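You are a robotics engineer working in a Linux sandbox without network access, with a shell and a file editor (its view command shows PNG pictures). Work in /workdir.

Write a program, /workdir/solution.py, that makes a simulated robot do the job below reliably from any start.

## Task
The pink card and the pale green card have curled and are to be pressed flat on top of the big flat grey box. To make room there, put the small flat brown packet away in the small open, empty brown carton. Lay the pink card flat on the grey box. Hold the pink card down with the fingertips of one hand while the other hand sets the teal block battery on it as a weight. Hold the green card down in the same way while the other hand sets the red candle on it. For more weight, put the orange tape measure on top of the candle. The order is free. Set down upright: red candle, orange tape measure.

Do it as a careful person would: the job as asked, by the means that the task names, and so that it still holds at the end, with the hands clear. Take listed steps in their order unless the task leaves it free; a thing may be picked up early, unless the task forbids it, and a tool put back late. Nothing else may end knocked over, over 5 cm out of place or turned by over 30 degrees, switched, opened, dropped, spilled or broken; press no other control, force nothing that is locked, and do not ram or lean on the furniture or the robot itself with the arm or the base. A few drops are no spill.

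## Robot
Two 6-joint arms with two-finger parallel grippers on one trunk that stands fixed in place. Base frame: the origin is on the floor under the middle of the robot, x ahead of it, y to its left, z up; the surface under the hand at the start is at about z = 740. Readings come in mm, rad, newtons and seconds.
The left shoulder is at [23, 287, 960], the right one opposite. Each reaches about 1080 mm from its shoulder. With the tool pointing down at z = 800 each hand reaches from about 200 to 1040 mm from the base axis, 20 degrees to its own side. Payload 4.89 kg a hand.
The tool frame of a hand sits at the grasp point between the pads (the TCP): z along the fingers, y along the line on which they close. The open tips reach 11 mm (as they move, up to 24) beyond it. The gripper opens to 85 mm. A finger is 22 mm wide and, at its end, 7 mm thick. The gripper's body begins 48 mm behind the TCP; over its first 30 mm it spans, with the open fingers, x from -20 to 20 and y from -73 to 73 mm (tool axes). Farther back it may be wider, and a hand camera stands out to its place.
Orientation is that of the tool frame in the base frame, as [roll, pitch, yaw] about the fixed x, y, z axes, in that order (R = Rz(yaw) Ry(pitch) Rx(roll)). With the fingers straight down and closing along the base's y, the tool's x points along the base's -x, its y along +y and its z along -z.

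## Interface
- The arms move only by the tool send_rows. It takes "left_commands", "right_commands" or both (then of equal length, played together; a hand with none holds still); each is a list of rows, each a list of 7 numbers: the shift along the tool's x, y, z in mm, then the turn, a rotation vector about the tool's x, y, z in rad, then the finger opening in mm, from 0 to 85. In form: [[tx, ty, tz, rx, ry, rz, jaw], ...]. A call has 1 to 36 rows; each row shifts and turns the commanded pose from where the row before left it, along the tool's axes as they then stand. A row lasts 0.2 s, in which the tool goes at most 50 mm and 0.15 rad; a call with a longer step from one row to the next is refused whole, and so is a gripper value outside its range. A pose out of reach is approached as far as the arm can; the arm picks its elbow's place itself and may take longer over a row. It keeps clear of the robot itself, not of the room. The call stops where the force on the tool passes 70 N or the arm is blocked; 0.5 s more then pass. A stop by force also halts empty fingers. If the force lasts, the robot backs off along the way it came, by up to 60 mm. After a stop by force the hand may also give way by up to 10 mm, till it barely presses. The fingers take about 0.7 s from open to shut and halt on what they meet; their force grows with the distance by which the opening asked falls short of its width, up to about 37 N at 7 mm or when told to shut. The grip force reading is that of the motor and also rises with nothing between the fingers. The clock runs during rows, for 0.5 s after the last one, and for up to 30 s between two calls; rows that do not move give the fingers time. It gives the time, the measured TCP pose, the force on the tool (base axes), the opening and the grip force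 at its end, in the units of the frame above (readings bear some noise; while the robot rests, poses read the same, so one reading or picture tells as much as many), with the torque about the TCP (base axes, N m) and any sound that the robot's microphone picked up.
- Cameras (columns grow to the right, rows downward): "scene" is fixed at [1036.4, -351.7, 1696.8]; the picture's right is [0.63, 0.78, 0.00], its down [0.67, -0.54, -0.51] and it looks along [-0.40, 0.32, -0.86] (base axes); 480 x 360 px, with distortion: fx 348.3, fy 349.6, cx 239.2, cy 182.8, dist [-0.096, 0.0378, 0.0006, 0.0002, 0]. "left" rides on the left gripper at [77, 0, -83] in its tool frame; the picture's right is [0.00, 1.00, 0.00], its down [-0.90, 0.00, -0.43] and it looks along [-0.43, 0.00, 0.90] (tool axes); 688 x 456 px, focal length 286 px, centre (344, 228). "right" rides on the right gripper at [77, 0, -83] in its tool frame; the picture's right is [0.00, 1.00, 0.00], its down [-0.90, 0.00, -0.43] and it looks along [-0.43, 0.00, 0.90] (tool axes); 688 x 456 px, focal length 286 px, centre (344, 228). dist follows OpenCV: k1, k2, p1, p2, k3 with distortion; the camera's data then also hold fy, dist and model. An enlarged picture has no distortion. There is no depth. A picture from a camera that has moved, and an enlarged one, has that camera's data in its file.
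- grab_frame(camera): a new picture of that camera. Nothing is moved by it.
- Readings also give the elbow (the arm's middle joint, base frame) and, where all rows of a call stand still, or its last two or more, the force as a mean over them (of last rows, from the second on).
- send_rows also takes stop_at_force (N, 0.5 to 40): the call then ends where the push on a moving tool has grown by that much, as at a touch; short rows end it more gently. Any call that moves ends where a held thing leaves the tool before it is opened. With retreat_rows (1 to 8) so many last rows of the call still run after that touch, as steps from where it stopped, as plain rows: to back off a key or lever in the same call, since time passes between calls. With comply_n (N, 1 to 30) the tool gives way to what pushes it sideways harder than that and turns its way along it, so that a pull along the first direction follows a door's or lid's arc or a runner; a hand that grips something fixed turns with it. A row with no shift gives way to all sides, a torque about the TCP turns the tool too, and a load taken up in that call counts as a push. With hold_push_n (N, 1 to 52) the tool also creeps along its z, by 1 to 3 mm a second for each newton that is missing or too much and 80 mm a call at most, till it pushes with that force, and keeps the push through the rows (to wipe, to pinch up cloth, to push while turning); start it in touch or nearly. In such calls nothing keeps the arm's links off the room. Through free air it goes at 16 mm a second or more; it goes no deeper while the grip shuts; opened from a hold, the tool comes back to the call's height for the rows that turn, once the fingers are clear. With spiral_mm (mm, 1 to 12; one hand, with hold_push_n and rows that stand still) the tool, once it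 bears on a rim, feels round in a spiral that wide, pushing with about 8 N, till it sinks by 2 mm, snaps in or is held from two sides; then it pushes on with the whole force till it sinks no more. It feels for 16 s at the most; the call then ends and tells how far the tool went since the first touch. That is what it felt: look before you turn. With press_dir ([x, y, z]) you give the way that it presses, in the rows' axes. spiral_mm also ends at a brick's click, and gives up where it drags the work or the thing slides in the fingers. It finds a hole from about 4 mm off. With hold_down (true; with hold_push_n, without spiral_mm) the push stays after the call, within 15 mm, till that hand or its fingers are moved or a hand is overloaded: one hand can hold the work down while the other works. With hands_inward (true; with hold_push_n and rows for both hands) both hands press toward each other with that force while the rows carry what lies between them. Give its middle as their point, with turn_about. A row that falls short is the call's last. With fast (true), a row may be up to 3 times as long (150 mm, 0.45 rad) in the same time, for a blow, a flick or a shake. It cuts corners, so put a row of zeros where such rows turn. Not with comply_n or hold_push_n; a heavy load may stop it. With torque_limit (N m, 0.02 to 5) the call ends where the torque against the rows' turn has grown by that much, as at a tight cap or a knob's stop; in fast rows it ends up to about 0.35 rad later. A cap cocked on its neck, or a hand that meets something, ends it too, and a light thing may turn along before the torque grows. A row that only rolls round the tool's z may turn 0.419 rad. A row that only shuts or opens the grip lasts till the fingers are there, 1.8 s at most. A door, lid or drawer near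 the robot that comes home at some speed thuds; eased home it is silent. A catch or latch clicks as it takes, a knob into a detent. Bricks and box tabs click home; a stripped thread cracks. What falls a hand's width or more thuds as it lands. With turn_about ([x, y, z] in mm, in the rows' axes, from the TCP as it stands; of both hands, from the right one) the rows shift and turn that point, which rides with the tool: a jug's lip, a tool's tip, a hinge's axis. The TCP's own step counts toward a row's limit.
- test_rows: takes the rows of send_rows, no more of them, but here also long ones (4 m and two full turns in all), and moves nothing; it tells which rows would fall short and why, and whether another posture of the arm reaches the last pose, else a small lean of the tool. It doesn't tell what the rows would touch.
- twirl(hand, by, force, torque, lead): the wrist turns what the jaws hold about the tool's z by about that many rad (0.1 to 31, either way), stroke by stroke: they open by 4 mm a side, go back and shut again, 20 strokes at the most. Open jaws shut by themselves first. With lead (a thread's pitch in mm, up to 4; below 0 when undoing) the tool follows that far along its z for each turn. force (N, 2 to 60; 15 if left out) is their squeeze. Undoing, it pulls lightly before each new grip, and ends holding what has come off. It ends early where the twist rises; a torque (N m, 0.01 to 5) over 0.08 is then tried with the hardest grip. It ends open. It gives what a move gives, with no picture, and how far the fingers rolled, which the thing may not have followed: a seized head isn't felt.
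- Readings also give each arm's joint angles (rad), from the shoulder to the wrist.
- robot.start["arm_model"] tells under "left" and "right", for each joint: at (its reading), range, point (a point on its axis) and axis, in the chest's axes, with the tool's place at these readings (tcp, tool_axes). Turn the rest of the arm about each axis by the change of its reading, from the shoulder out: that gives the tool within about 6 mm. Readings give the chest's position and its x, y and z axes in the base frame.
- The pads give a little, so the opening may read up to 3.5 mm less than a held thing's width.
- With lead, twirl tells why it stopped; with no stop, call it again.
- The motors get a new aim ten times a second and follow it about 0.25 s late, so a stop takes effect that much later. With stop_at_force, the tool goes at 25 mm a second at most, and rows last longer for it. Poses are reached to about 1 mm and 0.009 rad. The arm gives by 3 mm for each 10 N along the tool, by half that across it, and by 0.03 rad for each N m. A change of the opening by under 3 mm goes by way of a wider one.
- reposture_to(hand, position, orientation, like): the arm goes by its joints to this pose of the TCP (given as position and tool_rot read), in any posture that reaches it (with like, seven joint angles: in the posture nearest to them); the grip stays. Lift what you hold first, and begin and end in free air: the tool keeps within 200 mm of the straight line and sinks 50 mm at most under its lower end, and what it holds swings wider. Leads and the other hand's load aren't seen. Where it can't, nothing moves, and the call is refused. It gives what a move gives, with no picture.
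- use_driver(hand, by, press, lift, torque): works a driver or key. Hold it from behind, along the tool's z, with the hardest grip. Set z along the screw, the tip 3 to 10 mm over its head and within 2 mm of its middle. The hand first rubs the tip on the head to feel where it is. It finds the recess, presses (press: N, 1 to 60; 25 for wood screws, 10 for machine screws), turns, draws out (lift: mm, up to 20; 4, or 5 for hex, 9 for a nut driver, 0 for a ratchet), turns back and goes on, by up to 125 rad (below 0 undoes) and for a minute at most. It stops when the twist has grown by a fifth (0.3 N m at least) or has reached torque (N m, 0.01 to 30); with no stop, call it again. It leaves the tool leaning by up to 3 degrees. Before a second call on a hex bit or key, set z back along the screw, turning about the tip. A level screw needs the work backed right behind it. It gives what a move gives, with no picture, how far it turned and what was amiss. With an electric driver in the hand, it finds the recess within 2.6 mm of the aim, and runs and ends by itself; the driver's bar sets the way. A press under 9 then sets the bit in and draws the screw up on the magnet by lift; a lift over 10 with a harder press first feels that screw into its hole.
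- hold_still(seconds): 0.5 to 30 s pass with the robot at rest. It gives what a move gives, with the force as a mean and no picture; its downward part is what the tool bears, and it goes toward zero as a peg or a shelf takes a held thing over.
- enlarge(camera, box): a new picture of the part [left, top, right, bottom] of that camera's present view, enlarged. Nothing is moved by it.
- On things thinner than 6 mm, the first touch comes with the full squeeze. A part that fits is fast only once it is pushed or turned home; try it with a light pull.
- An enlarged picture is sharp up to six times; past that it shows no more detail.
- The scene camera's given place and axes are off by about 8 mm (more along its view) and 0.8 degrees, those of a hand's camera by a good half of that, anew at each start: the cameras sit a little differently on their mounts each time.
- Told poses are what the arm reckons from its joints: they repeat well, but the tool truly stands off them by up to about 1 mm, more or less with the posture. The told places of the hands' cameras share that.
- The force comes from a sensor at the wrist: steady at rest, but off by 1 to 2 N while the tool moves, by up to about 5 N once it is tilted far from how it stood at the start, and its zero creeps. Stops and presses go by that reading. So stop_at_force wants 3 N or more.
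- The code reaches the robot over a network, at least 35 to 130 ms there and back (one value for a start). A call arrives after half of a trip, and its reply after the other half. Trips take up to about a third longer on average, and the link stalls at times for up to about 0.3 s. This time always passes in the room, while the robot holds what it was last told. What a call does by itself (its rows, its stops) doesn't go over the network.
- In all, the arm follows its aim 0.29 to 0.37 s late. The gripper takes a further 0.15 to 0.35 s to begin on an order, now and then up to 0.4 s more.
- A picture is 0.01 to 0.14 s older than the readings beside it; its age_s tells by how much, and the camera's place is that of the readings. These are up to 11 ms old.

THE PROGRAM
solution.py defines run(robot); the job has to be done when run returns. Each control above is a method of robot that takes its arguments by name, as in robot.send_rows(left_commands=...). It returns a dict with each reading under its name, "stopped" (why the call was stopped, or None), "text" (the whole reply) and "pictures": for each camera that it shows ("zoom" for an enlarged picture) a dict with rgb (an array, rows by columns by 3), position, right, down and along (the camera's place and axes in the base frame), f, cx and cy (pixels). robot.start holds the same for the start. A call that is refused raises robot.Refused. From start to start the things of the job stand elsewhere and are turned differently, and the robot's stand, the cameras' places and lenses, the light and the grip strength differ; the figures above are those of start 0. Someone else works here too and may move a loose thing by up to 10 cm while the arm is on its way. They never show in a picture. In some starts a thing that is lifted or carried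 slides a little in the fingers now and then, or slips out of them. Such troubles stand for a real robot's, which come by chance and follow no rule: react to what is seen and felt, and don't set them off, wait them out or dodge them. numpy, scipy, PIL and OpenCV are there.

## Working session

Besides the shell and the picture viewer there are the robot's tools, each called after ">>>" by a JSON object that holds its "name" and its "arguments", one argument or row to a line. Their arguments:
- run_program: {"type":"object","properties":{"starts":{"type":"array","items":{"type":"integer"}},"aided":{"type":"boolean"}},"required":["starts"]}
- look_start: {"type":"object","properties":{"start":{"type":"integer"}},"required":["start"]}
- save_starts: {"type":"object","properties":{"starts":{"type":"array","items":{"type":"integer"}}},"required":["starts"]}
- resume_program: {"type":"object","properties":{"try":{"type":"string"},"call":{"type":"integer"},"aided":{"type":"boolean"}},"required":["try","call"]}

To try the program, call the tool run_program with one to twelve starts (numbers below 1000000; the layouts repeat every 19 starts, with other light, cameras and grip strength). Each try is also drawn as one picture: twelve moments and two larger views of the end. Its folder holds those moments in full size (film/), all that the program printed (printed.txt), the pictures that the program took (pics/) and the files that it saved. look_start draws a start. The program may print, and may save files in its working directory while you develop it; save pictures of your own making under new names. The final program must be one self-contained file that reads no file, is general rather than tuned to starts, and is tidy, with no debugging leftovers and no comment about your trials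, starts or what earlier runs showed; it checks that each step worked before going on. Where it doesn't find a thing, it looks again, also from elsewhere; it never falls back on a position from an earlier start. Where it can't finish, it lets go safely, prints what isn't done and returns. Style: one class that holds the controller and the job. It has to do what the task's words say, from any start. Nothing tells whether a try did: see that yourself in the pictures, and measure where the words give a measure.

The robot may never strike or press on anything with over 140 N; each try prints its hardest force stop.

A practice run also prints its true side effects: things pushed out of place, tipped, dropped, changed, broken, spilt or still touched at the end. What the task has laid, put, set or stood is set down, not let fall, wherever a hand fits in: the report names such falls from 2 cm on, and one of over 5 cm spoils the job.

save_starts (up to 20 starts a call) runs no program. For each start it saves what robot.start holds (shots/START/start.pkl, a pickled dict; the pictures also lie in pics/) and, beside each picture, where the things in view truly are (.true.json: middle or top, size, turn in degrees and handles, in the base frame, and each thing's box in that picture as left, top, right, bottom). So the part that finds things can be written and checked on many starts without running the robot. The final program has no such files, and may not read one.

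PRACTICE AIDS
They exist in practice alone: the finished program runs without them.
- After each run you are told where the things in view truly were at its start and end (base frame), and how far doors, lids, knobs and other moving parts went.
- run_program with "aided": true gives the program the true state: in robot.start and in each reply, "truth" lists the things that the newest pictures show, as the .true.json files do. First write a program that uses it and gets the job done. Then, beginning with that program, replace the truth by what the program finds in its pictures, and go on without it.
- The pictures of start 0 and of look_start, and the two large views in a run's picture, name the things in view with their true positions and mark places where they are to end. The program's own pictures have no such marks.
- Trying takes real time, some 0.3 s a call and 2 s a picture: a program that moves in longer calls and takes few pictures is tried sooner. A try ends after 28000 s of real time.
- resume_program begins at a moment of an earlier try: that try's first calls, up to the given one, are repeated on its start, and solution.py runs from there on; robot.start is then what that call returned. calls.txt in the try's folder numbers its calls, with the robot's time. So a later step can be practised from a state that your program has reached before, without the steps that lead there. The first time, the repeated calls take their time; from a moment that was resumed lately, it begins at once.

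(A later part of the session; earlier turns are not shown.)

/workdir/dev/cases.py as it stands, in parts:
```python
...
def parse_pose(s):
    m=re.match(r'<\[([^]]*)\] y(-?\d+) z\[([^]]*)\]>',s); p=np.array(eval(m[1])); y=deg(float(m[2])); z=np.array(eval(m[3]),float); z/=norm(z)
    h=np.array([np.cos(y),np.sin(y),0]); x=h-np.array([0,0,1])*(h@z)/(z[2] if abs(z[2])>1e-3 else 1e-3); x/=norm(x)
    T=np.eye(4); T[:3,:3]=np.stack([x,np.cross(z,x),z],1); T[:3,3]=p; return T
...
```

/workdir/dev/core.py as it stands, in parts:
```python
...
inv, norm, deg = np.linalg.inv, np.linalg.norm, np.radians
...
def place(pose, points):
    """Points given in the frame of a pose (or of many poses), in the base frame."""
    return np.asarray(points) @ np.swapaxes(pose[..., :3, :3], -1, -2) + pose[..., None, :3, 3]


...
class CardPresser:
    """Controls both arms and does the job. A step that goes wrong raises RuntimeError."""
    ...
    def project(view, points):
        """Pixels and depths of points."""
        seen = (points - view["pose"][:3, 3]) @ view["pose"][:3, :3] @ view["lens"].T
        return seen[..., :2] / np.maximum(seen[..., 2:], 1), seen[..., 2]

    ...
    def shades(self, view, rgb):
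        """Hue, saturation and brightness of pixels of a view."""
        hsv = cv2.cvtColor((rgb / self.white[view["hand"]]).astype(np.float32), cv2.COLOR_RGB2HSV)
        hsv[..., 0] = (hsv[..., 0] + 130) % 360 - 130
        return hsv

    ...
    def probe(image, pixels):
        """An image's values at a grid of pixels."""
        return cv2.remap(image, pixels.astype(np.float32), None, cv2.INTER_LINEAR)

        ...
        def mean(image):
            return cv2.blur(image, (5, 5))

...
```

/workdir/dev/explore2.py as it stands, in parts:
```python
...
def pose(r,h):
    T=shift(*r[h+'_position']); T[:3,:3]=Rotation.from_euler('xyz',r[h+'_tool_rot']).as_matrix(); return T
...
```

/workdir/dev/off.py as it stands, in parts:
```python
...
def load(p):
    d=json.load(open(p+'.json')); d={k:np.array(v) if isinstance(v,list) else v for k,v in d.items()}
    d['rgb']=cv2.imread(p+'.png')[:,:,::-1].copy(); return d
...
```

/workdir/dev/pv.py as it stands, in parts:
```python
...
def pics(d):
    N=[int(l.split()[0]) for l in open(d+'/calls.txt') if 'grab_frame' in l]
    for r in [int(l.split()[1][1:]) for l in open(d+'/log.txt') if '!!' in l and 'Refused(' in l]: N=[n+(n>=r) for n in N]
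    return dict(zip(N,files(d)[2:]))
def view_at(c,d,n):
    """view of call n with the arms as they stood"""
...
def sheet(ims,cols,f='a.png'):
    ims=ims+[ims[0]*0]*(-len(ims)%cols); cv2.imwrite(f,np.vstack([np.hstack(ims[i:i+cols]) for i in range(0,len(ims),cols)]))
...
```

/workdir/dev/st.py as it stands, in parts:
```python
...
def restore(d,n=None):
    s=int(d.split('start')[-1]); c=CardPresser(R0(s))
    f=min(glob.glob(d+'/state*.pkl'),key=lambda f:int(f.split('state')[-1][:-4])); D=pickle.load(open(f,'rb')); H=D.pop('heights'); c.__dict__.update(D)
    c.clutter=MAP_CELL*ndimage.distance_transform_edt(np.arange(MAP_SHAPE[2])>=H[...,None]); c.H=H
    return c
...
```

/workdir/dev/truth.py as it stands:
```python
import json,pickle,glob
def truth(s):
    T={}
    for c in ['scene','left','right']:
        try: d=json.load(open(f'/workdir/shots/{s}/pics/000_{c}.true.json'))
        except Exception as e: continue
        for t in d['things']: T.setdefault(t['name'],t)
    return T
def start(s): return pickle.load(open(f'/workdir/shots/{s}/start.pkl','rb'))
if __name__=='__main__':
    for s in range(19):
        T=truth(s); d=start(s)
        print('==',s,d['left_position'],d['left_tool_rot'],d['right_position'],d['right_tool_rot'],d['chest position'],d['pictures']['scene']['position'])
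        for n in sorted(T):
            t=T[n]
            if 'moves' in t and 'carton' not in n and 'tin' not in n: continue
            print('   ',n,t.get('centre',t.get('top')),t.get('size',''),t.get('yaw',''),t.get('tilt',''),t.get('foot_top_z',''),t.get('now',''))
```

```bash
cd /workdir/dev; cat r70.py; cat off.py; python3 -c "
import pickle
s=pickle.load(open('../shots/8/start.pkl','rb'))
print(s['arm_model']['left']['range'])
"; grep -h '^103 ' ../runs/011_start65/texts.txt | cut -c1-1500
```

```text
from st import *
d='../runs/011_start70'
c=restore(d)
def setq(h,q,g=85):
    q=np.array(q); p=c.links(h,q)[-1]; c.reading[h+'_finger_gap']=g
    c.reading[h+'_joint angles']=np.insert(q,2,0); c.reading[h+'_position']=p[:3,3]; c.reading[h+'_tool_rot']=Rotation.from_matrix(p[:3,:3]).as_euler('xyz')
import re
L=[l for l in open(d+'/texts.txt') if l.startswith('45 ')][0]
J=lambda h:np.delete(eval(re.search(h+r'_joint angles: (\[.*?\])',L)[1]),2)
setq('left',J('left')); setq('right',J('right'),59.9)
c.at.pop('packet'); g=inv(shift(842.5,-55.1,839)@turn(2,deg(95)))@c.tool('right'); c.held['right']=('packet',g); c.jaw['right']=45
setq('right',[0.093,0.904,0.937,1.847,1.047,1.58],59.9)
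cost,o,q=c.plan_put('packet',c.carton_ways,'right',g,59.9); print(q[0])
way=c.route('right',q[0],False); print(np.array(way))
Q=c.sample('right',way,20.)
dense=np.c_[tuple(combinations(*[np.linspace(-.5,.5,9)]*3))]*THINGS['packet']['size']
for i,k in list(enumerate(Q))[24::4]:
    T=c.links('right',k)[-1]; P=place(T@inv(g),dense)
    D=[box_distance(P,c.carton@p,z).min().round() for p,z in c.walls]
    b=c.balls('right',k,59.9); E=[(box_distance(b[:,:3],c.carton@p,z)-b[:,3]).min().round() for p,z in c.walls]
    print(i,T[:3,3].round(),'low',P[:,2].min().round(),np.array(D),np.array(E))
grabs=[int(l.split()[0]) for l in open(d+'/calls.txt') if 'grab_frame' in l]
tiles=[]
for n,pos in ((77,(620,360,757)),(95,(650,324,757)),(99,(650,324,757)),(103,(650,324,757)),(122,(687,278,757)),(124,(687,278,757)),(129,(687,278,757)),(grabs[-1],(862,77,849)),(grabs[-2],(862,77,849))):
    f=files(d)[2+grabs.index(n)]; p=load(f); h=f.split('_')[-1]; set_tool(c,h,toolof(p)); v=c.as_view(h,p)
    (u,w),z=c.project(v,np.array(pos,float)); r=int(50*286/z)
    t=cv2.resize(cv2.getRectSubPix(p['rgb'],(2*r,2*r),(float(u),float(w))),(220,220),interpolation=cv2.INTER_CUBIC); cv2.putText(t,str(n),(3,18),0,.6,(255,255,0),2); tiles.append(t)
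tiles.append(tiles[0]*0)
cv2.imwrite('/tmp/b70.png',np.vstack([np.hstack(tiles[:5]),np.hstack(tiles[5:])])[:,:,::-1])
import sys,time,glob,json,pickle; sys.path[:0]=['/workdir','/workdir/dev']
import numpy as np,cv2
import core as S
from core import *
from truth import truth,start
np.set_printoptions(precision=2,suppress=True,linewidth=200)
NAMES={'packet':'flat packet','pink card':'index card','green card':'green index card','battery':'teal nine volt battery','candle':'red pillar candle','tape measure':'orange tape measure'}
def load(p):
    d=json.load(open(p+'.json')); d={k:np.array(v) if isinstance(v,list) else v for k,v in d.items()}
    d['rgb']=cv2.imread(p+'.png')[:,:,::-1].copy(); return d
class R0:
    def __init__(s,n): s.start=start(n%19)
CAM=np.eye(4); CAM[:3]=np.array([[0,1,0],[-.9026,0,-.4306],[-.4306,0,.9026],[77.6,.4,-83]]).T
def set_tool(c,h,T,gap=85):
    c.reading[h+'_position']=T[:3,3].copy(); c.reading[h+'_tool_rot']=Rotation.from_matrix(T[:3,:3]).as_euler('xyz')
    q=c.solve(h,T); q=q if np.isfinite(q).all() else c.solve(h,T,-1)
    c.reading[h+'_joint angles']=np.insert(q,2,0); c.reading[h+'_finger_gap']=gap
def toolof(p):
    T=np.eye(4); T[:3]=np.stack([p[k] for k in ('right','down','along','position')],1); return T@inv(CAM)
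def files(d): return [f[:-4] for f in sorted(glob.glob(d+'/pics/*.png')) if 'scene' not in f and 'zoom' not in f]
def survey_views(c,d,first=2):
    F=files(d)[first:first+20]; V=[]
    for a in range(0,20,2):
        P={f.split('_')[-1]:load(f) for f in F[a:a+2]}
        for h,p in P.items(): set_tool(c,h,toolof(p))
        V+=[c.as_view(h,p) for h,p in P.items()]
    return V
def true_poses(s):
    T=truth(s%19); out={}
    for n,m in NAMES.items():
        t=T[m]; out[n]=shift(*t['centre'])@turn(2,deg(t['yaw']+(90 if n=='tape measure' else 0)))
    out['pink card']=out['pink card']@turn(1,deg(7)); out['green card'][2,3]=830.5; out['battery'][2,3]=748.5
    t=T['box of napkin rings']; out['box']=shift(*t['centre'][:2],830)@turn(2,deg(t['yaw']))
    p=out['pink card'][:3,3]; out['carton']=shift(p[0]+125,p[1]-260,840)@turn(2,np.pi/2)
    return out
def err(P,Q,sym=180):
    a=np.degrees(np.arctan2(P[1,0],P[0,0])-np.arctan2(Q[1,0],Q[0,0]))
    return '%s %.0f'%((P[:3,3]-Q[:3,3]).round(0).astype(int).tolist(),(a+90)%180-90)
def report(c,s):
    T=true_poses(s); A=dict(c.at,box=c.box,carton=c.carton)
    print(s,' | '.join(n[:5]+' '+(err(A[n],T[n]) if A.get(n) is not None else 'MISSING') for n in T), 'tilt',A['pink card'][:3,2] if 'pink card' in A else '')
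[[-2.96706, 2.96706], [-1.65806, 1.95477], [0.0, 0.0], [0.03491, 2.86234], [-1.15192, 4.76475], [-2.96706, 2.96706], [-3.05433, 3.05433]]
103 send_rows {} time: 208.7 left_position: [676.2, 406.8, 893.7] left_tool_rot: [3.122, -0.787, -2.593] left_force: [-0.7, 0.0, 1.9] left_moment: [0.12, -0.26, 0.01] left_finger_gap: 50.8 left_finger_force: 0.1 left_joint angles: [-0.269, 0.82, 0.0, 1.052, 1.1, 1.393, 0.199] left_elbow: [361.0, 496.0, 1250.0] right_position: [109.2, -297.3, 1327.0] right_tool_rot: [3.14, -0.007, -1.527] right_force: [0.6, -0.2, -0.5] right_moment: [0.03, 0.1, 0.01] right_finger_gap: 0.0 right_finger_force: 33.3 right_joint angles: [-0.454, -0.855, 0.0, 1.424, 0.569, 1.578, -2.068] right_elbow: [-225.0, -273.2, 1239.0] right hand out of reach, approached as far as the arm can: row 33 (row 33: the arm can't take that pose from this posture; short by 10.0 mm and 0.017 rad) right joints allow a turn about the tool's z of: [5.236, -1.222] chest position: [-0.2, 0.0, 959.9] chest axes: [[1.0, 0.0, 0.0002], [0.0, 1.0, 0.0001], [-0.0002, -0.0001, 1.0]]
```

```bash
cd /workdir/runs; ls | tr '\n' ' '; echo; grep -H "slipped out" */printed.txt | sed 's/\/printed.txt//' ; echo; grep -l "left the tool" */log.txt | tr '\n' ' '; cat ../dev/cases.py
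```

```text
002_start0 003_start11 003_start13 003_start14 003_start8 004_start1 004_start13 004_start16 005_start0 005_start1 005_start9 006_start1 006_start11 006_start13 006_start2 006_start3 006_start4 006_start5 006_start8 007_start2 008_start23 008_start25 008_start26 008_start27 008_start29 008_start30 008_start31 008_start33 008_start34 008_start35 008_start36 008_start37 009_start34 010_start38 010_start39 010_start40 010_start41 010_start43 010_start45 010_start46 010_start47 010_start49 010_start51 010_start52 010_start54 011_start58 011_start59 011_start61 011_start62 011_start64 011_start65 011_start66 011_start68 011_start69 011_start70 011_start71 011_start73 
008_start25:the tape measure slipped out of the fingers
008_start27:the battery slipped out of the fingers
008_start33:the tape measure slipped out of the fingers
008_start37:the candle slipped out of the fingers
008_start37:the tape measure slipped out of the fingers
010_start41:the packet slipped out of the fingers
010_start49:the tape measure slipped out of the fingers
011_start58:the battery slipped out of the fingers
011_start61:the packet slipped out of the fingers
011_start64:the candle slipped out of the fingers
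011_start70:the packet slipped out of the fingers
011_start70:the battery slipped out of the fingers
011_start70:the battery slipped out of the fingers

008_start25/log.txt 008_start27/log.txt 008_start37/log.txt 010_start41/log.txt 010_start49/log.txt 011_start58/log.txt 011_start61/log.txt 011_start70/log.txt from pv import *
import os
def parse_pose(s):
    m=re.match(r'<\[([^]]*)\] y(-?\d+) z\[([^]]*)\]>',s); p=np.array(eval(m[1])); y=deg(float(m[2])); z=np.array(eval(m[3]),float); z/=norm(z)
    h=np.array([np.cos(y),np.sin(y),0]); x=h-np.array([0,0,1])*(h@z)/(z[2] if abs(z[2])>1e-3 else 1e-3); x/=norm(x)
    T=np.eye(4); T[:3,:3]=np.stack([x,np.cross(z,x),z],1); T[:3,3]=p; return T
def cases(d):
    """(kind, name, call, picture calls, true pose, tilt, others, told pose)"""
    N=sorted(pics(d)); out=[]; at={}; s=int(d.split('start')[-1]); c=restore(d); at=dict(c.at); seen=set(); taking=None
    for l in open(d+'/log.txt'):
        w=l.split()
        if len(w)<3 or not w[1].startswith('#'): continue
        n=int(w[1][1:])
        m=re.search(r' take (.*?) \.',l)
        if m: taking=m[1]
        if '=set_jaw' in l and taking and float(w[3])<50 and float(w[3])!=20: at.pop(taking,None); heldn=taking; taking=None
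        m=re.search(r'=(track|check_grasp) (.*?) ?(True|False)? ?(<.*>|None) TRUE \[(.*?)\] y(\S+) t(\S+) (\S+)',l)
        if not m: continue
        name=m[2] if m[1]=='track' else heldn
        yaw=float(m[6])+(90 if name=='tape measure' else 0); tilt=float(m[7]) if m[7]!='None' else 0
        T=P(*eval(m[5]),yaw)
        if 'card' in name and (tilt>80 or tilt<1): tilt=0; T[2,3]=830.5 if abs(T[2,3]-830)<3 else T[2,3]
        elif name=='pink card' and tilt<10: T=T@turn(1,deg(tilt))
        if name=='battery' and tilt==0 and abs(T[2,3]-748)<2: T[2,3]=748.5
        ps=[]; k=n
        while k in N: ps.append(k); k-=1
        if (n,name) not in seen and ps: out.append(dict(d=d,kind=m[1],name=name,n=n,pics=ps[::-1],true=T,tilt=tilt,others={a:b for a,b in at.items() if a!=name},told=parse_pose(m[4]) if m[4]!='None' else None,ok=m[3],score=m[8]))
        seen.add((n,name))
        if m[1]=='track': at[name]=T
    return out
RUNS=sorted(glob.glob('/workdir/runs/006_*')+glob.glob('/workdir/runs/008_*'))
if __name__=='__main__':
    C=[x for d in RUNS for x in cases(d)]; pickle.dump(C,open('cases.pkl','wb'))
    from collections import Counter
    print(len(C),Counter((x['kind'],x['name']) for x in C))
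    for x in C:
        e=norm(x['told'][:3,3]-x['true'][:3,3]) if x['told'] is not None else -1
        if x['ok']=='False' or e>5: print(x['d'][-11:],x['kind'][:5],x['name'][:6],x['n'],x['ok'],'%.0f'%e,x['score'],end=' | ')
```

```bash
cd /workdir/dev; cat pv.py; cat v2.py; cat fake.py; grep -h "fresh nine\|tipped" -r ../runs/*/printed.txt | head
```

```text
from st import *
import re
def pics(d):
    N=[int(l.split()[0]) for l in open(d+'/calls.txt') if 'grab_frame' in l]
    for r in [int(l.split()[1][1:]) for l in open(d+'/log.txt') if '!!' in l and 'Refused(' in l]: N=[n+(n>=r) for n in N]
    return dict(zip(N,files(d)[2:]))
def view_at(c,d,n):
    """view of call n with the arms as they stood"""
    last=None
    for l in open(d+'/texts.txt'):
        if int(l.split()[0])<n and 'left_position' in l: last=l
    for h in SIDE:
        for k in ('position','tool_rot','joint angles'): c.reading[h+'_'+k]=json.loads(re.search(h+'_'+k+r': (\[[^]]*\])',last)[1])
        c.reading[h+'_finger_gap']=float(re.search(h+r'_finger_gap: ([-\d.]+)',last)[1])
    f=pics(d)[n]; return c.as_view(f.split('_')[-1],load(f))
def draw(c,v,name,poses,size=260,zoom=1.5):
    im=v['rgb'][:,:,::-1].copy(); im=np.clip(im*1.3,0,255).astype(np.uint8); im[v['free']==0]=im[v['free']==0]//2+(60,0,0)
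    im=cv2.resize(im,None,fx=zoom,fy=zoom)
    for b in c.blobs(v,name): cv2.polylines(im,[((b+.5)*zoom).astype(np.int32)],True,(255,255,0),1)
    for p,col in zip(poses,((0,255,0),(255,0,255),(255,255,255))):
        cv2.polylines(im,[cv2.convexHull(((c.project(v,place(p,corners(name)))[0]+.5)*zoom).astype(np.int32))],True,col,1)
    m=c.project(v,poses[0][:3,3])[0]*zoom; im=cv2.copyMakeBorder(im,400,400,400,400,0); x,y=np.clip((m+400-size/2).astype(int),0,np.array(im.shape[1::-1])-size)
    return im[y:y+size,x:x+size]
def sheet(ims,cols,f='a.png'):
    ims=ims+[ims[0]*0]*(-len(ims)%cols); cv2.imwrite(f,np.vstack([np.hstack(ims[i:i+cols]) for i in range(0,len(ims),cols)]))
def P(x,y,z,yaw): return shift(x,y,z)@turn(2,deg(yaw))
if __name__=='__main__':
    ims=[]
    for s,n,name,p in [(30,45,'packet',P(863,193,839,-94)),(30,44,'packet',P(863,193,839,-94)),(30,51,'packet',P(863,193,839,-94)),(31,144,'tape measure',P(566,-199,774,-72)),(31,150,'tape measure',P(566,-199,774,-72)),(33,137,'tape measure',P(705,-577,774,75)),(35,210,'tape measure',P(692,147,990,72)),(35,211,'tape measure',P(692,147,990,72))]:
        d='../runs/008_start%d'%s; c=restore(d); ims.append(draw(c,view_at(c,d,n),name,[p],330))
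    sheet(ims,4)
from v1 import *
import collections
def setup(x):
    c=ctl(x['d']); V=views(x); c.at=dict(x['others']); c.held={h:None for h in SIDE}; return c,V
def sym(x): return x['name']!='candle'
def show(c,v,name,pose,true,px=240,r=70):
    im=crop(c,v,true,r,px); m,z=c.project(v,true[:3,3]); R=max(int(r*v['lens'][0,0]/max(z,30)),8); o=np.clip(m,-100,780).astype(int)-R; k=px/2/R
    rows=c.trace(v,name,pose,6.,c.solids(c.without(name)))
    for row in rows:
        a=(c.project(v,row[:3])[0]-o+.5)*k; b=(c.project(v,row[:3]+row[3:6]/norm(row[3:6])**2*row[6])[0]-o+.5)*k
        cv2.circle(im,a.astype(int).tolist(),1,(255,255,255),-1); cv2.circle(im,b.astype(int).tolist(),2,(0,int(255*row[7]),int(255*(1-row[7]))),-1)
    return im
if __name__=='__main__':
    rng=np.random.default_rng(0); R=collections.defaultdict(list); t=0
    for x in C[int(sys.argv[1])::int(sys.argv[2])]:
        if x['kind']!='track' or x['tilt']>10 or x['true'][2,3]<735: continue
        c,V=setup(x); T=x['true']; a=rng.uniform(0,7)
        T0=shift(12*np.cos(a),12*np.sin(a))@T@turn(2,rng.normal(0,.1))
        t-=time.time(); pose,sc=c.fit(x['name'],V,T0,c.freedom(x['name'],T)); t+=time.time()
        i=(sc[:,0]*sc[:,1]).argmax(); R[x['name']].append((norm(pose[:3,3]-T[:3,3]),*sc[i],int(x['d'].split('start')[-1]),x['n']))
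    print('time',t)
    for n,r in R.items():
        r=np.array(r); ok=r[:,1]>.3; print(n,len(r),ok.sum(),'err',np.percentile(r[ok,0],[50,90,100]),'score',np.percentile(r[ok,2],[2,10,50]))
        print('   ',' | '.join('%d/%d e%.0f %.2f %.2f'%(b[3],b[4],*b[:3]) for b in r[ok] if b[0]>5.5 or b[2]<.65))
from off import *
import warnings; warnings.simplefilter("ignore")
import traceback
def room_points(src=16):
    M=pickle.load(open(f'/workdir/dev/M{src}.pkl','rb')); P=M['P']; P=P[P[:,2]>780]
    K=[(M['box']@shift(z=-45),BOX,26),(M['box'],(270,230,50),20)]+[(p,THINGS[n]['size'],26) for n,p in M['at'].items() if n!='pink card']
    for p,z,m in K: P=P[box_distance(P,p,z)>m]
    return P-true_poses(src)['pink card'][:3,3]*(1,1,0)
ROOM=None
class Fake:
    class Refused(Exception): pass
    def __init__(s,n):
        s.start=start(n%19); s.q={h:np.delete(s.start[h+'_joint angles'],2) for h in SIDE}; s.jaw={h:85. for h in SIDE}; s.t=0; s.c=None
        s.log=[]; s.shut={}; s.high={}; s.fr=99; s.worst=(999,); s.arms=(999,)
        cx,cy=true_poses(n)['pink card'][:2,3]
        s.obs=[(n_,shift(cx+x,cy+y,740+z[2]/2)@turn(2,deg(a)),z) for n_,x,y,z,a in [('tower',192,-512,(180,416,377),-89),('monitor',535,-145,(385,60,380),-87),('sewing',166,696,(417,140,308),-86),('tin',16,0,(88,88,103),0)]]
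    def reply(s,stopped=None):
        r={'stopped':stopped}
        for h in SIDE:
            T=CardPresser.links(h,s.q[h])[-1]; r[h+'_position']=T[:3,3]; r[h+'_tool_rot']=Rotation.from_matrix(T[:3,:3]).as_euler('xyz')
            r[h+'_joint angles']=np.insert(s.q[h],2,0); r[h+'_finger_gap']=s.gap(h)
        return r
    def gap(s,h):
        j=s.jaw[h]
        return 2.3 if j==0 else j+14.5 if s.shut.get(h)==j else j
    def check(s):
        B={h:s.c.balls(h,s.q[h],s.gap(h))[7:] for h in SIDE}
        for h in SIDE:
            for n,p,z in s.obs:
                d=(box_distance(B[h][:,:3],p,z)-B[h][:,3])
                if n=='tin': d=d+10
                b=B[h][d.argmin()]; s.worst=min(s.worst,(round(d.min()),n,h,int(d.argmin())+7,round(s.t))+((b[:3].round().tolist(),round(float(s.c.room(b[None])[0][0])) if s.c.clutter is not None else 0,[f.name for f in traceback.extract_stack()[3:-3]][-4:]) if d.min()<8 else ()))
        for h in SIDE:
            if s.c.held[h]:
                p=(CardPresser.links(h,s.q[h])[-1]@inv(s.c.held[h][1]))[:3,3]; n=s.c.held[h][0][:3]; s.high[n]=max(s.high.get(n,0),int(p[2]-740)); s.fr=min(s.fr,int(p[0]-s.c.front))
        d=ball_distance(B['left'],B['right']).min()
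        if d<s.arms[0]: s.arms=(round(d),round(s.t),[f.name for f in traceback.extract_stack()[3:-4]][-4:] if d<8 else '')
    def send_rows(s,left_commands=None,right_commands=None,**o):
        for h,R in (('left',left_commands),('right',right_commands)):
            if R is None: continue
            T=CardPresser.links(h,s.q[h])[-1]; assert len(R)<=36
            for r in R:
                r=np.array(r); assert norm(r[:3])<=50 and norm(r[3:6])<=.15,r
                T=T@screw(r[:6]); s.jaw[h]=r[6]
                Q=np.array([CardPresser.solve(h,T,f) for f in (1,-1)]); d=np.nan_to_num(np.abs(Q-s.q[h]).max(1),nan=99)
                if d.min()>.5: print('  JUMP',h,d,s.q[h]); return s.reply('short')
                s.q[h]=Q[d.argmin()]; s.t+=max(.2,norm(r[:3])/25 if 'stop_at_force' in o else 0); s.check()
        s.t+=.6; return s.reply()
    def hold_still(s,seconds): s.t+=seconds; return s.reply()
    def reposture_to(s,hand,position,orientation,like):
        s.q[hand]=np.delete(like,2); s.t+=2; s.log.append('REPOSTURE'); return s.reply()
class Dry(CardPresser):
    def survey(s):
        global ROOM
        if ROOM is None: ROOM=room_points(int(__import__("os").environ.get("SRC",16)))
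        s.robot.c=s
        if s.clutter is not None: s.robot.log.append('RESURVEY'); s.look_round(); return
        T=true_poses(s.n); s.box=T.pop('box'); s.carton=T.pop('carton'); s.at=T; s.centre=T['pink card'][:2,3]+(0,100); s.front=min(p[0,3] for p in T.values())-20
        P=ROOM+T['pink card'][:3,3]*(1,1,0); cells=(P-MAP_ORIGIN)/MAP_CELL
        if __import__('os').environ.get('LIE'):
            rng=np.random.default_rng(s.n); s.done={'packet'}; T.pop('packet'); g=T['green card']
            for k in range(99):
                p=s.box@shift(*rng.uniform(-60,60,2),1)@turn(2,rng.uniform(0,3))
                if min(box_distance(place(p,corners('pink card')),g,(127,76,1)).min(),box_distance(place(g,corners('pink card')),p,(127,76,1)).min(),norm(p[:2,3]-g[:2,3])-100)>10: break
            T['pink card']=p; c0=true_poses(s.n)['pink card']
            for n in BASES:
                ax,h,_=[r for r in s.rests(n) if not r[2]][rng.integers(1,2 if n=='candle' else 3)]
                T[n]=shift(*T[n][:2,3],h)@turn(2,rng.uniform(0,7))@ax
            P=ROOM+c0[:3,3]*(1,1,0); cells=(P-MAP_ORIGIN)/MAP_CELL
        s.snap=lambda h:{'pose':s.tool(h)@CAM}
        s.look_round()
        s.build_map(P[((cells>(1,1,5))&(cells<np.subtract(MAP_SHAPE,(1,1,8)))).all(1)])
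    def track(s,name,views,trust=0): return .36*len(views)
    def set_jaw(s,hand,opening):
        s.robot.shut[hand]=opening if opening<s.jaw[hand]-20 else None
        return super().set_jaw(hand,opening)
    def put_back(s,hand):
        s.robot.log.append('PARKD'); n=s.held[hand][0]; super().put_back(hand); s.robot.log.append('D%s'%s.at[n][:3,2].round(1))
    def track_carton(s,*a): pass
    def check_grasp(s,*a): pass
    def touch_down(s,hand,goal,**k): s.line(hand,goal,4,stop_at_force=4); return 0.
    def approach(s,choose,ways,look,alone=False):
        def ch():
            r=choose()
            if r:
                T=s.links(r[0],r[2][1])[-1]; z=T[:3,2]
                s.robot.log.append('%s(t%.0f y%.0f%s%s)'%(r[0][0].upper(),np.degrees(np.arccos(min(1,-z[2]))),np.degrees(np.arctan2(z[1],z[0])) if z[2]>-.999 else 0,' F' if r[2][0,4]<0 else '',(' cu' if T[2,0]>.1 else '')+(' D%.1f'%s.daring if s.daring>1 else '')))
            return r
        return super().approach(ch,ways,look,alone)
def go(n,cls=Dry):
    r=Fake(n); c=cls(r); c.n=n; t=time.time()
    try: c.do_job()
    except Exception: traceback.print_exc()
    print(n,'cpu %.0f rt %.0f'%(time.time()-t,r.t),r.worst,r.arms,list(r.high.values()),r.fr,' '.join(x for x in r.log if __import__('os').environ.get('V') or 'D' in x or 'SURV' in x),flush=True)
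    return c
if __name__=='__main__':
    for n in sys.argv[1:]: go(int(n))
```

```bash
cd /workdir/dev; cat > lab.py <<'EOF'
from pv import *
from cases import parse_pose
out=[]
for d in sorted(glob.glob('../runs/008_*')+glob.glob('../runs/01[01]_*')):
    try: c=restore(d); N=pics(d)
    except Exception as e: print(d,e); continue
    seen=set()
    for l in open(d+'/log.txt'):
        m=re.search(r'#(\d+) +=track battery True (<.*?>)',l)
        if not m: continue
        n=int(m[1]); pose=parse_pose(m[2]); k=n
        while k in N and k not in seen:
            seen.add(k)
            try: v=view_at(c,d,k)
            except Exception as e: break
            px,z=c.project(v,pose[:3,3])
            if z>50 and 0<px[0]<688 and 0<px[1]<456:
                out.append(dict(d=d[8:],n=k,pose=pose,view={a:v[a] for a in ('hand','pose','lens')}|dict(file=N[k],inner=np.packbits(v['inner'])),z=z,white=c.white))
            k-=1
pickle.dump(out,open('lab.pkl','wb')); print(len(out))
EOF
python3 lab.py
cat > lab2.py <<'EOF'
from pv import *
L=pickle.load(open('lab.pkl','rb')); c=CardPresser(R0(0))
def view(x):
    v=dict(x['view']); v['rgb']=cv2.imread(v['file']+'.png')[:,:,::-1].copy(); v['inner']=np.unpackbits(v['inner']).reshape(456,688); return v
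def face(v,pose,s=1.):
    x,y=np.meshgrid(np.arange(-30,30,s),np.arange(-20,20,s)); P=place(pose,np.stack([x,y,x*0+8.5],-1).reshape(-1,3)); px=c.project(v,P)[0].reshape(x.shape+(2,))
    return c.probe(v['rgb'],px)
if __name__=='__main__':
    T=[]
    sel=[x for x in L if 'start70' in x['d']]+L[::9]
    for x in sel[:63]:
        v=view(x); im=face(v,x['pose'],.4); im=np.clip(im*1.3,0,255).astype(np.uint8)
        r=v['pose'][:3,3]-x['pose'][:3,3]
        cv2.putText(im,'%s/%d z%d c%.1f'%(x['d'][9:],x['n'],x['z'],r@x['pose'][:3,2]/norm(r)),(2,11),0,.4,(255,255,0),1); T.append(im[:,:,::-1])
    sheet(T,9,'/tmp/lab.png')
EOF
python3 lab2.py
```

```text
205
```

View /tmp/lab.png

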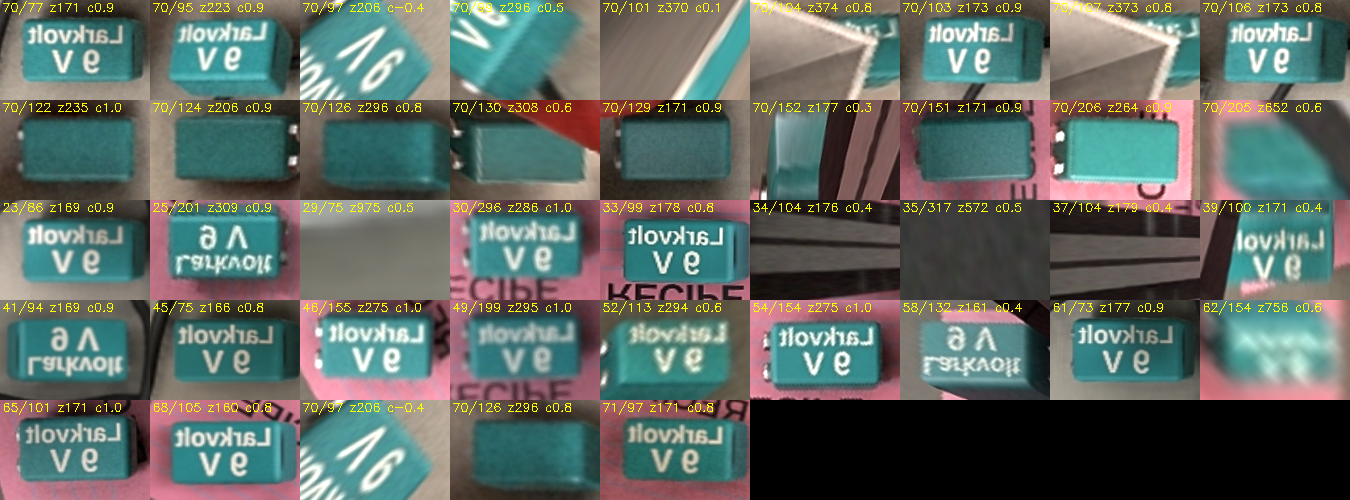

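```bash
cd /workdir/dev; cat > lab3.py <<'EOF'
from lab2 import *
rows=[]
for x in L:
    v=view(x); c.white=x['white']; pose=x['pose']
    P=place(pose,np.mgrid[-16:17,-8:9,8:9].reshape(3,-1).T); px,z=c.project(v,P)
    sight=v['pose'][:3,3]-P.mean(0); cos=sight@pose[:3,2]/norm(sight)
    hsv=c.shades(v,c.probe(v['rgb'],px[None]))[0]; free=c.probe(v['inner'],px[None]).mean()
    teal=((hsv[:,0]>160)&(hsv[:,0]<215)&(hsv[:,1]>.22)).mean()
    lo,hi=np.percentile(hsv[:,1],(8,80)); l1,l2=np.percentile(hsv[:,2]*(1-hsv[:,1]),(20,92))
    down='start70' in x['d'] and x['n']>120
    rows.append((down,cos,z.mean(),free,teal,lo/max(hi,1e-3),l2/l1,x['d'][9:],x['n']))
R=[r for r in rows if r[1]>.3 and r[3]>.9 and r[4]>.4]
print(len(rows),len(R))
for r in [r for r in R if r[0]]+sorted([r for r in R if not r[0]],key=lambda r:-r[5])[:16]: print('%d cos %.2f z %.0f free %.2f teal %.2f sat %.2f white %.2f %s/%d'%r)
print(np.percentile([r[5] for r in R if not r[0]],[5,50,90]),np.percentile([r[6] for r in R if not r[0]],[0,2,5,50,90]),np.percentile([r[4] for r in rows if r[1]>.3 and r[3]>.9],[5,10,25,50,90]))
EOF
python3 lab3.py; grep "track battery" ../runs/010_start49/log.txt | cut -c1-150
```

```text
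205 152
1 cos 0.98 z 228 free 1.00 teal 1.00 sat 0.94 white 1.17 70/122
1 cos 0.84 z 201 free 1.00 teal 1.00 sat 0.95 white 1.14 70/124
1 cos 0.75 z 289 free 1.00 teal 1.00 sat 0.95 white 1.24 70/126
1 cos 0.58 z 301 free 1.00 teal 0.96 sat 0.88 white 1.09 70/130
1 cos 0.94 z 163 free 1.00 teal 1.00 sat 0.89 white 1.16 70/129
1 cos 0.94 z 164 free 1.00 teal 1.00 sat 0.89 white 1.45 70/151
1 cos 0.87 z 256 free 1.00 teal 1.00 sat 0.98 white 1.07 70/206
0 cos 0.42 z 481 free 1.00 teal 1.00 sat 0.75 white 1.62 66/77
0 cos 0.61 z 583 free 1.00 teal 1.00 sat 0.72 white 1.62 34/156
0 cos 0.59 z 749 free 1.00 teal 1.00 sat 0.70 white 1.55 62/154
0 cos 0.42 z 461 free 1.00 teal 1.00 sat 0.69 white 1.80 47/76
0 cos 0.61 z 718 free 1.00 teal 1.00 sat 0.69 white 1.51 23/170
0 cos 0.60 z 716 free 1.00 teal 1.00 sat 0.68 white 2.21 58/182
0 cos 0.66 z 686 free 1.00 teal 1.00 sat 0.67 white 2.15 58/109
0 cos 0.59 z 627 free 1.00 teal 1.00 sat 0.67 white 2.00 59/157
0 cos 0.61 z 727 free 1.00 teal 1.00 sat 0.63 white 1.85 61/146
0 cos 0.66 z 668 free 1.00 teal 1.00 sat 0.61 white 2.20 36/212
0 cos 0.45 z 290 free 1.00 teal 0.97 sat 0.59 white 1.77 70/99
0 cos 0.65 z 462 free 1.00 teal 1.00 sat 0.56 white 2.27 46/76
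0 cos 0.52 z 517 free 1.00 teal 0.99 sat 0.55 white 2.54 27/77
0 cos 0.39 z 157 free 0.96 teal 0.96 sat 0.48 white 2.28 58/132
0 cos 0.55 z 173 free 1.00 teal 0.94 sat 0.47 white 2.11 29/97
0 cos 0.74 z 555 free 1.00 teal 0.99 sat 0.44 white 2.95 31/286
[0.24 0.33 0.46] [1.51 1.62 2.02 3.49 4.67] [0.7  0.74 0.8  0.88 1.  ]
 178.1 #91      =track battery True <[419.9, 362.1, 748.5] y90 z[0.0, 0.0, 1.0]> TRUE [420.0, 360.0, 748.0] y-90.0 t0 [0.40]
 216.7 #113   =track battery True <[871.3, 167.4, 852.5] y44 z[0.72, 0.69, 0.0]> TRUE [864.0, 161.0, 841.0] y-139.0 t0 [0.20]
 436.7 #200  =track battery True <[865.6, 161.0, 838.5] y43 z[0.0, 0.0, 1.0]> TRUE [864.0, 161.0, 841.0] y-139.0 t0 [0.38]/workdir/dev/lab3.py:11: RuntimeWarning: divide by zero encountered in scalar divide
  rows.append((down,cos,z.mean(),free,teal,lo/max(hi,1e-3),l2/l1,x['d'][9:],x['n']))
```

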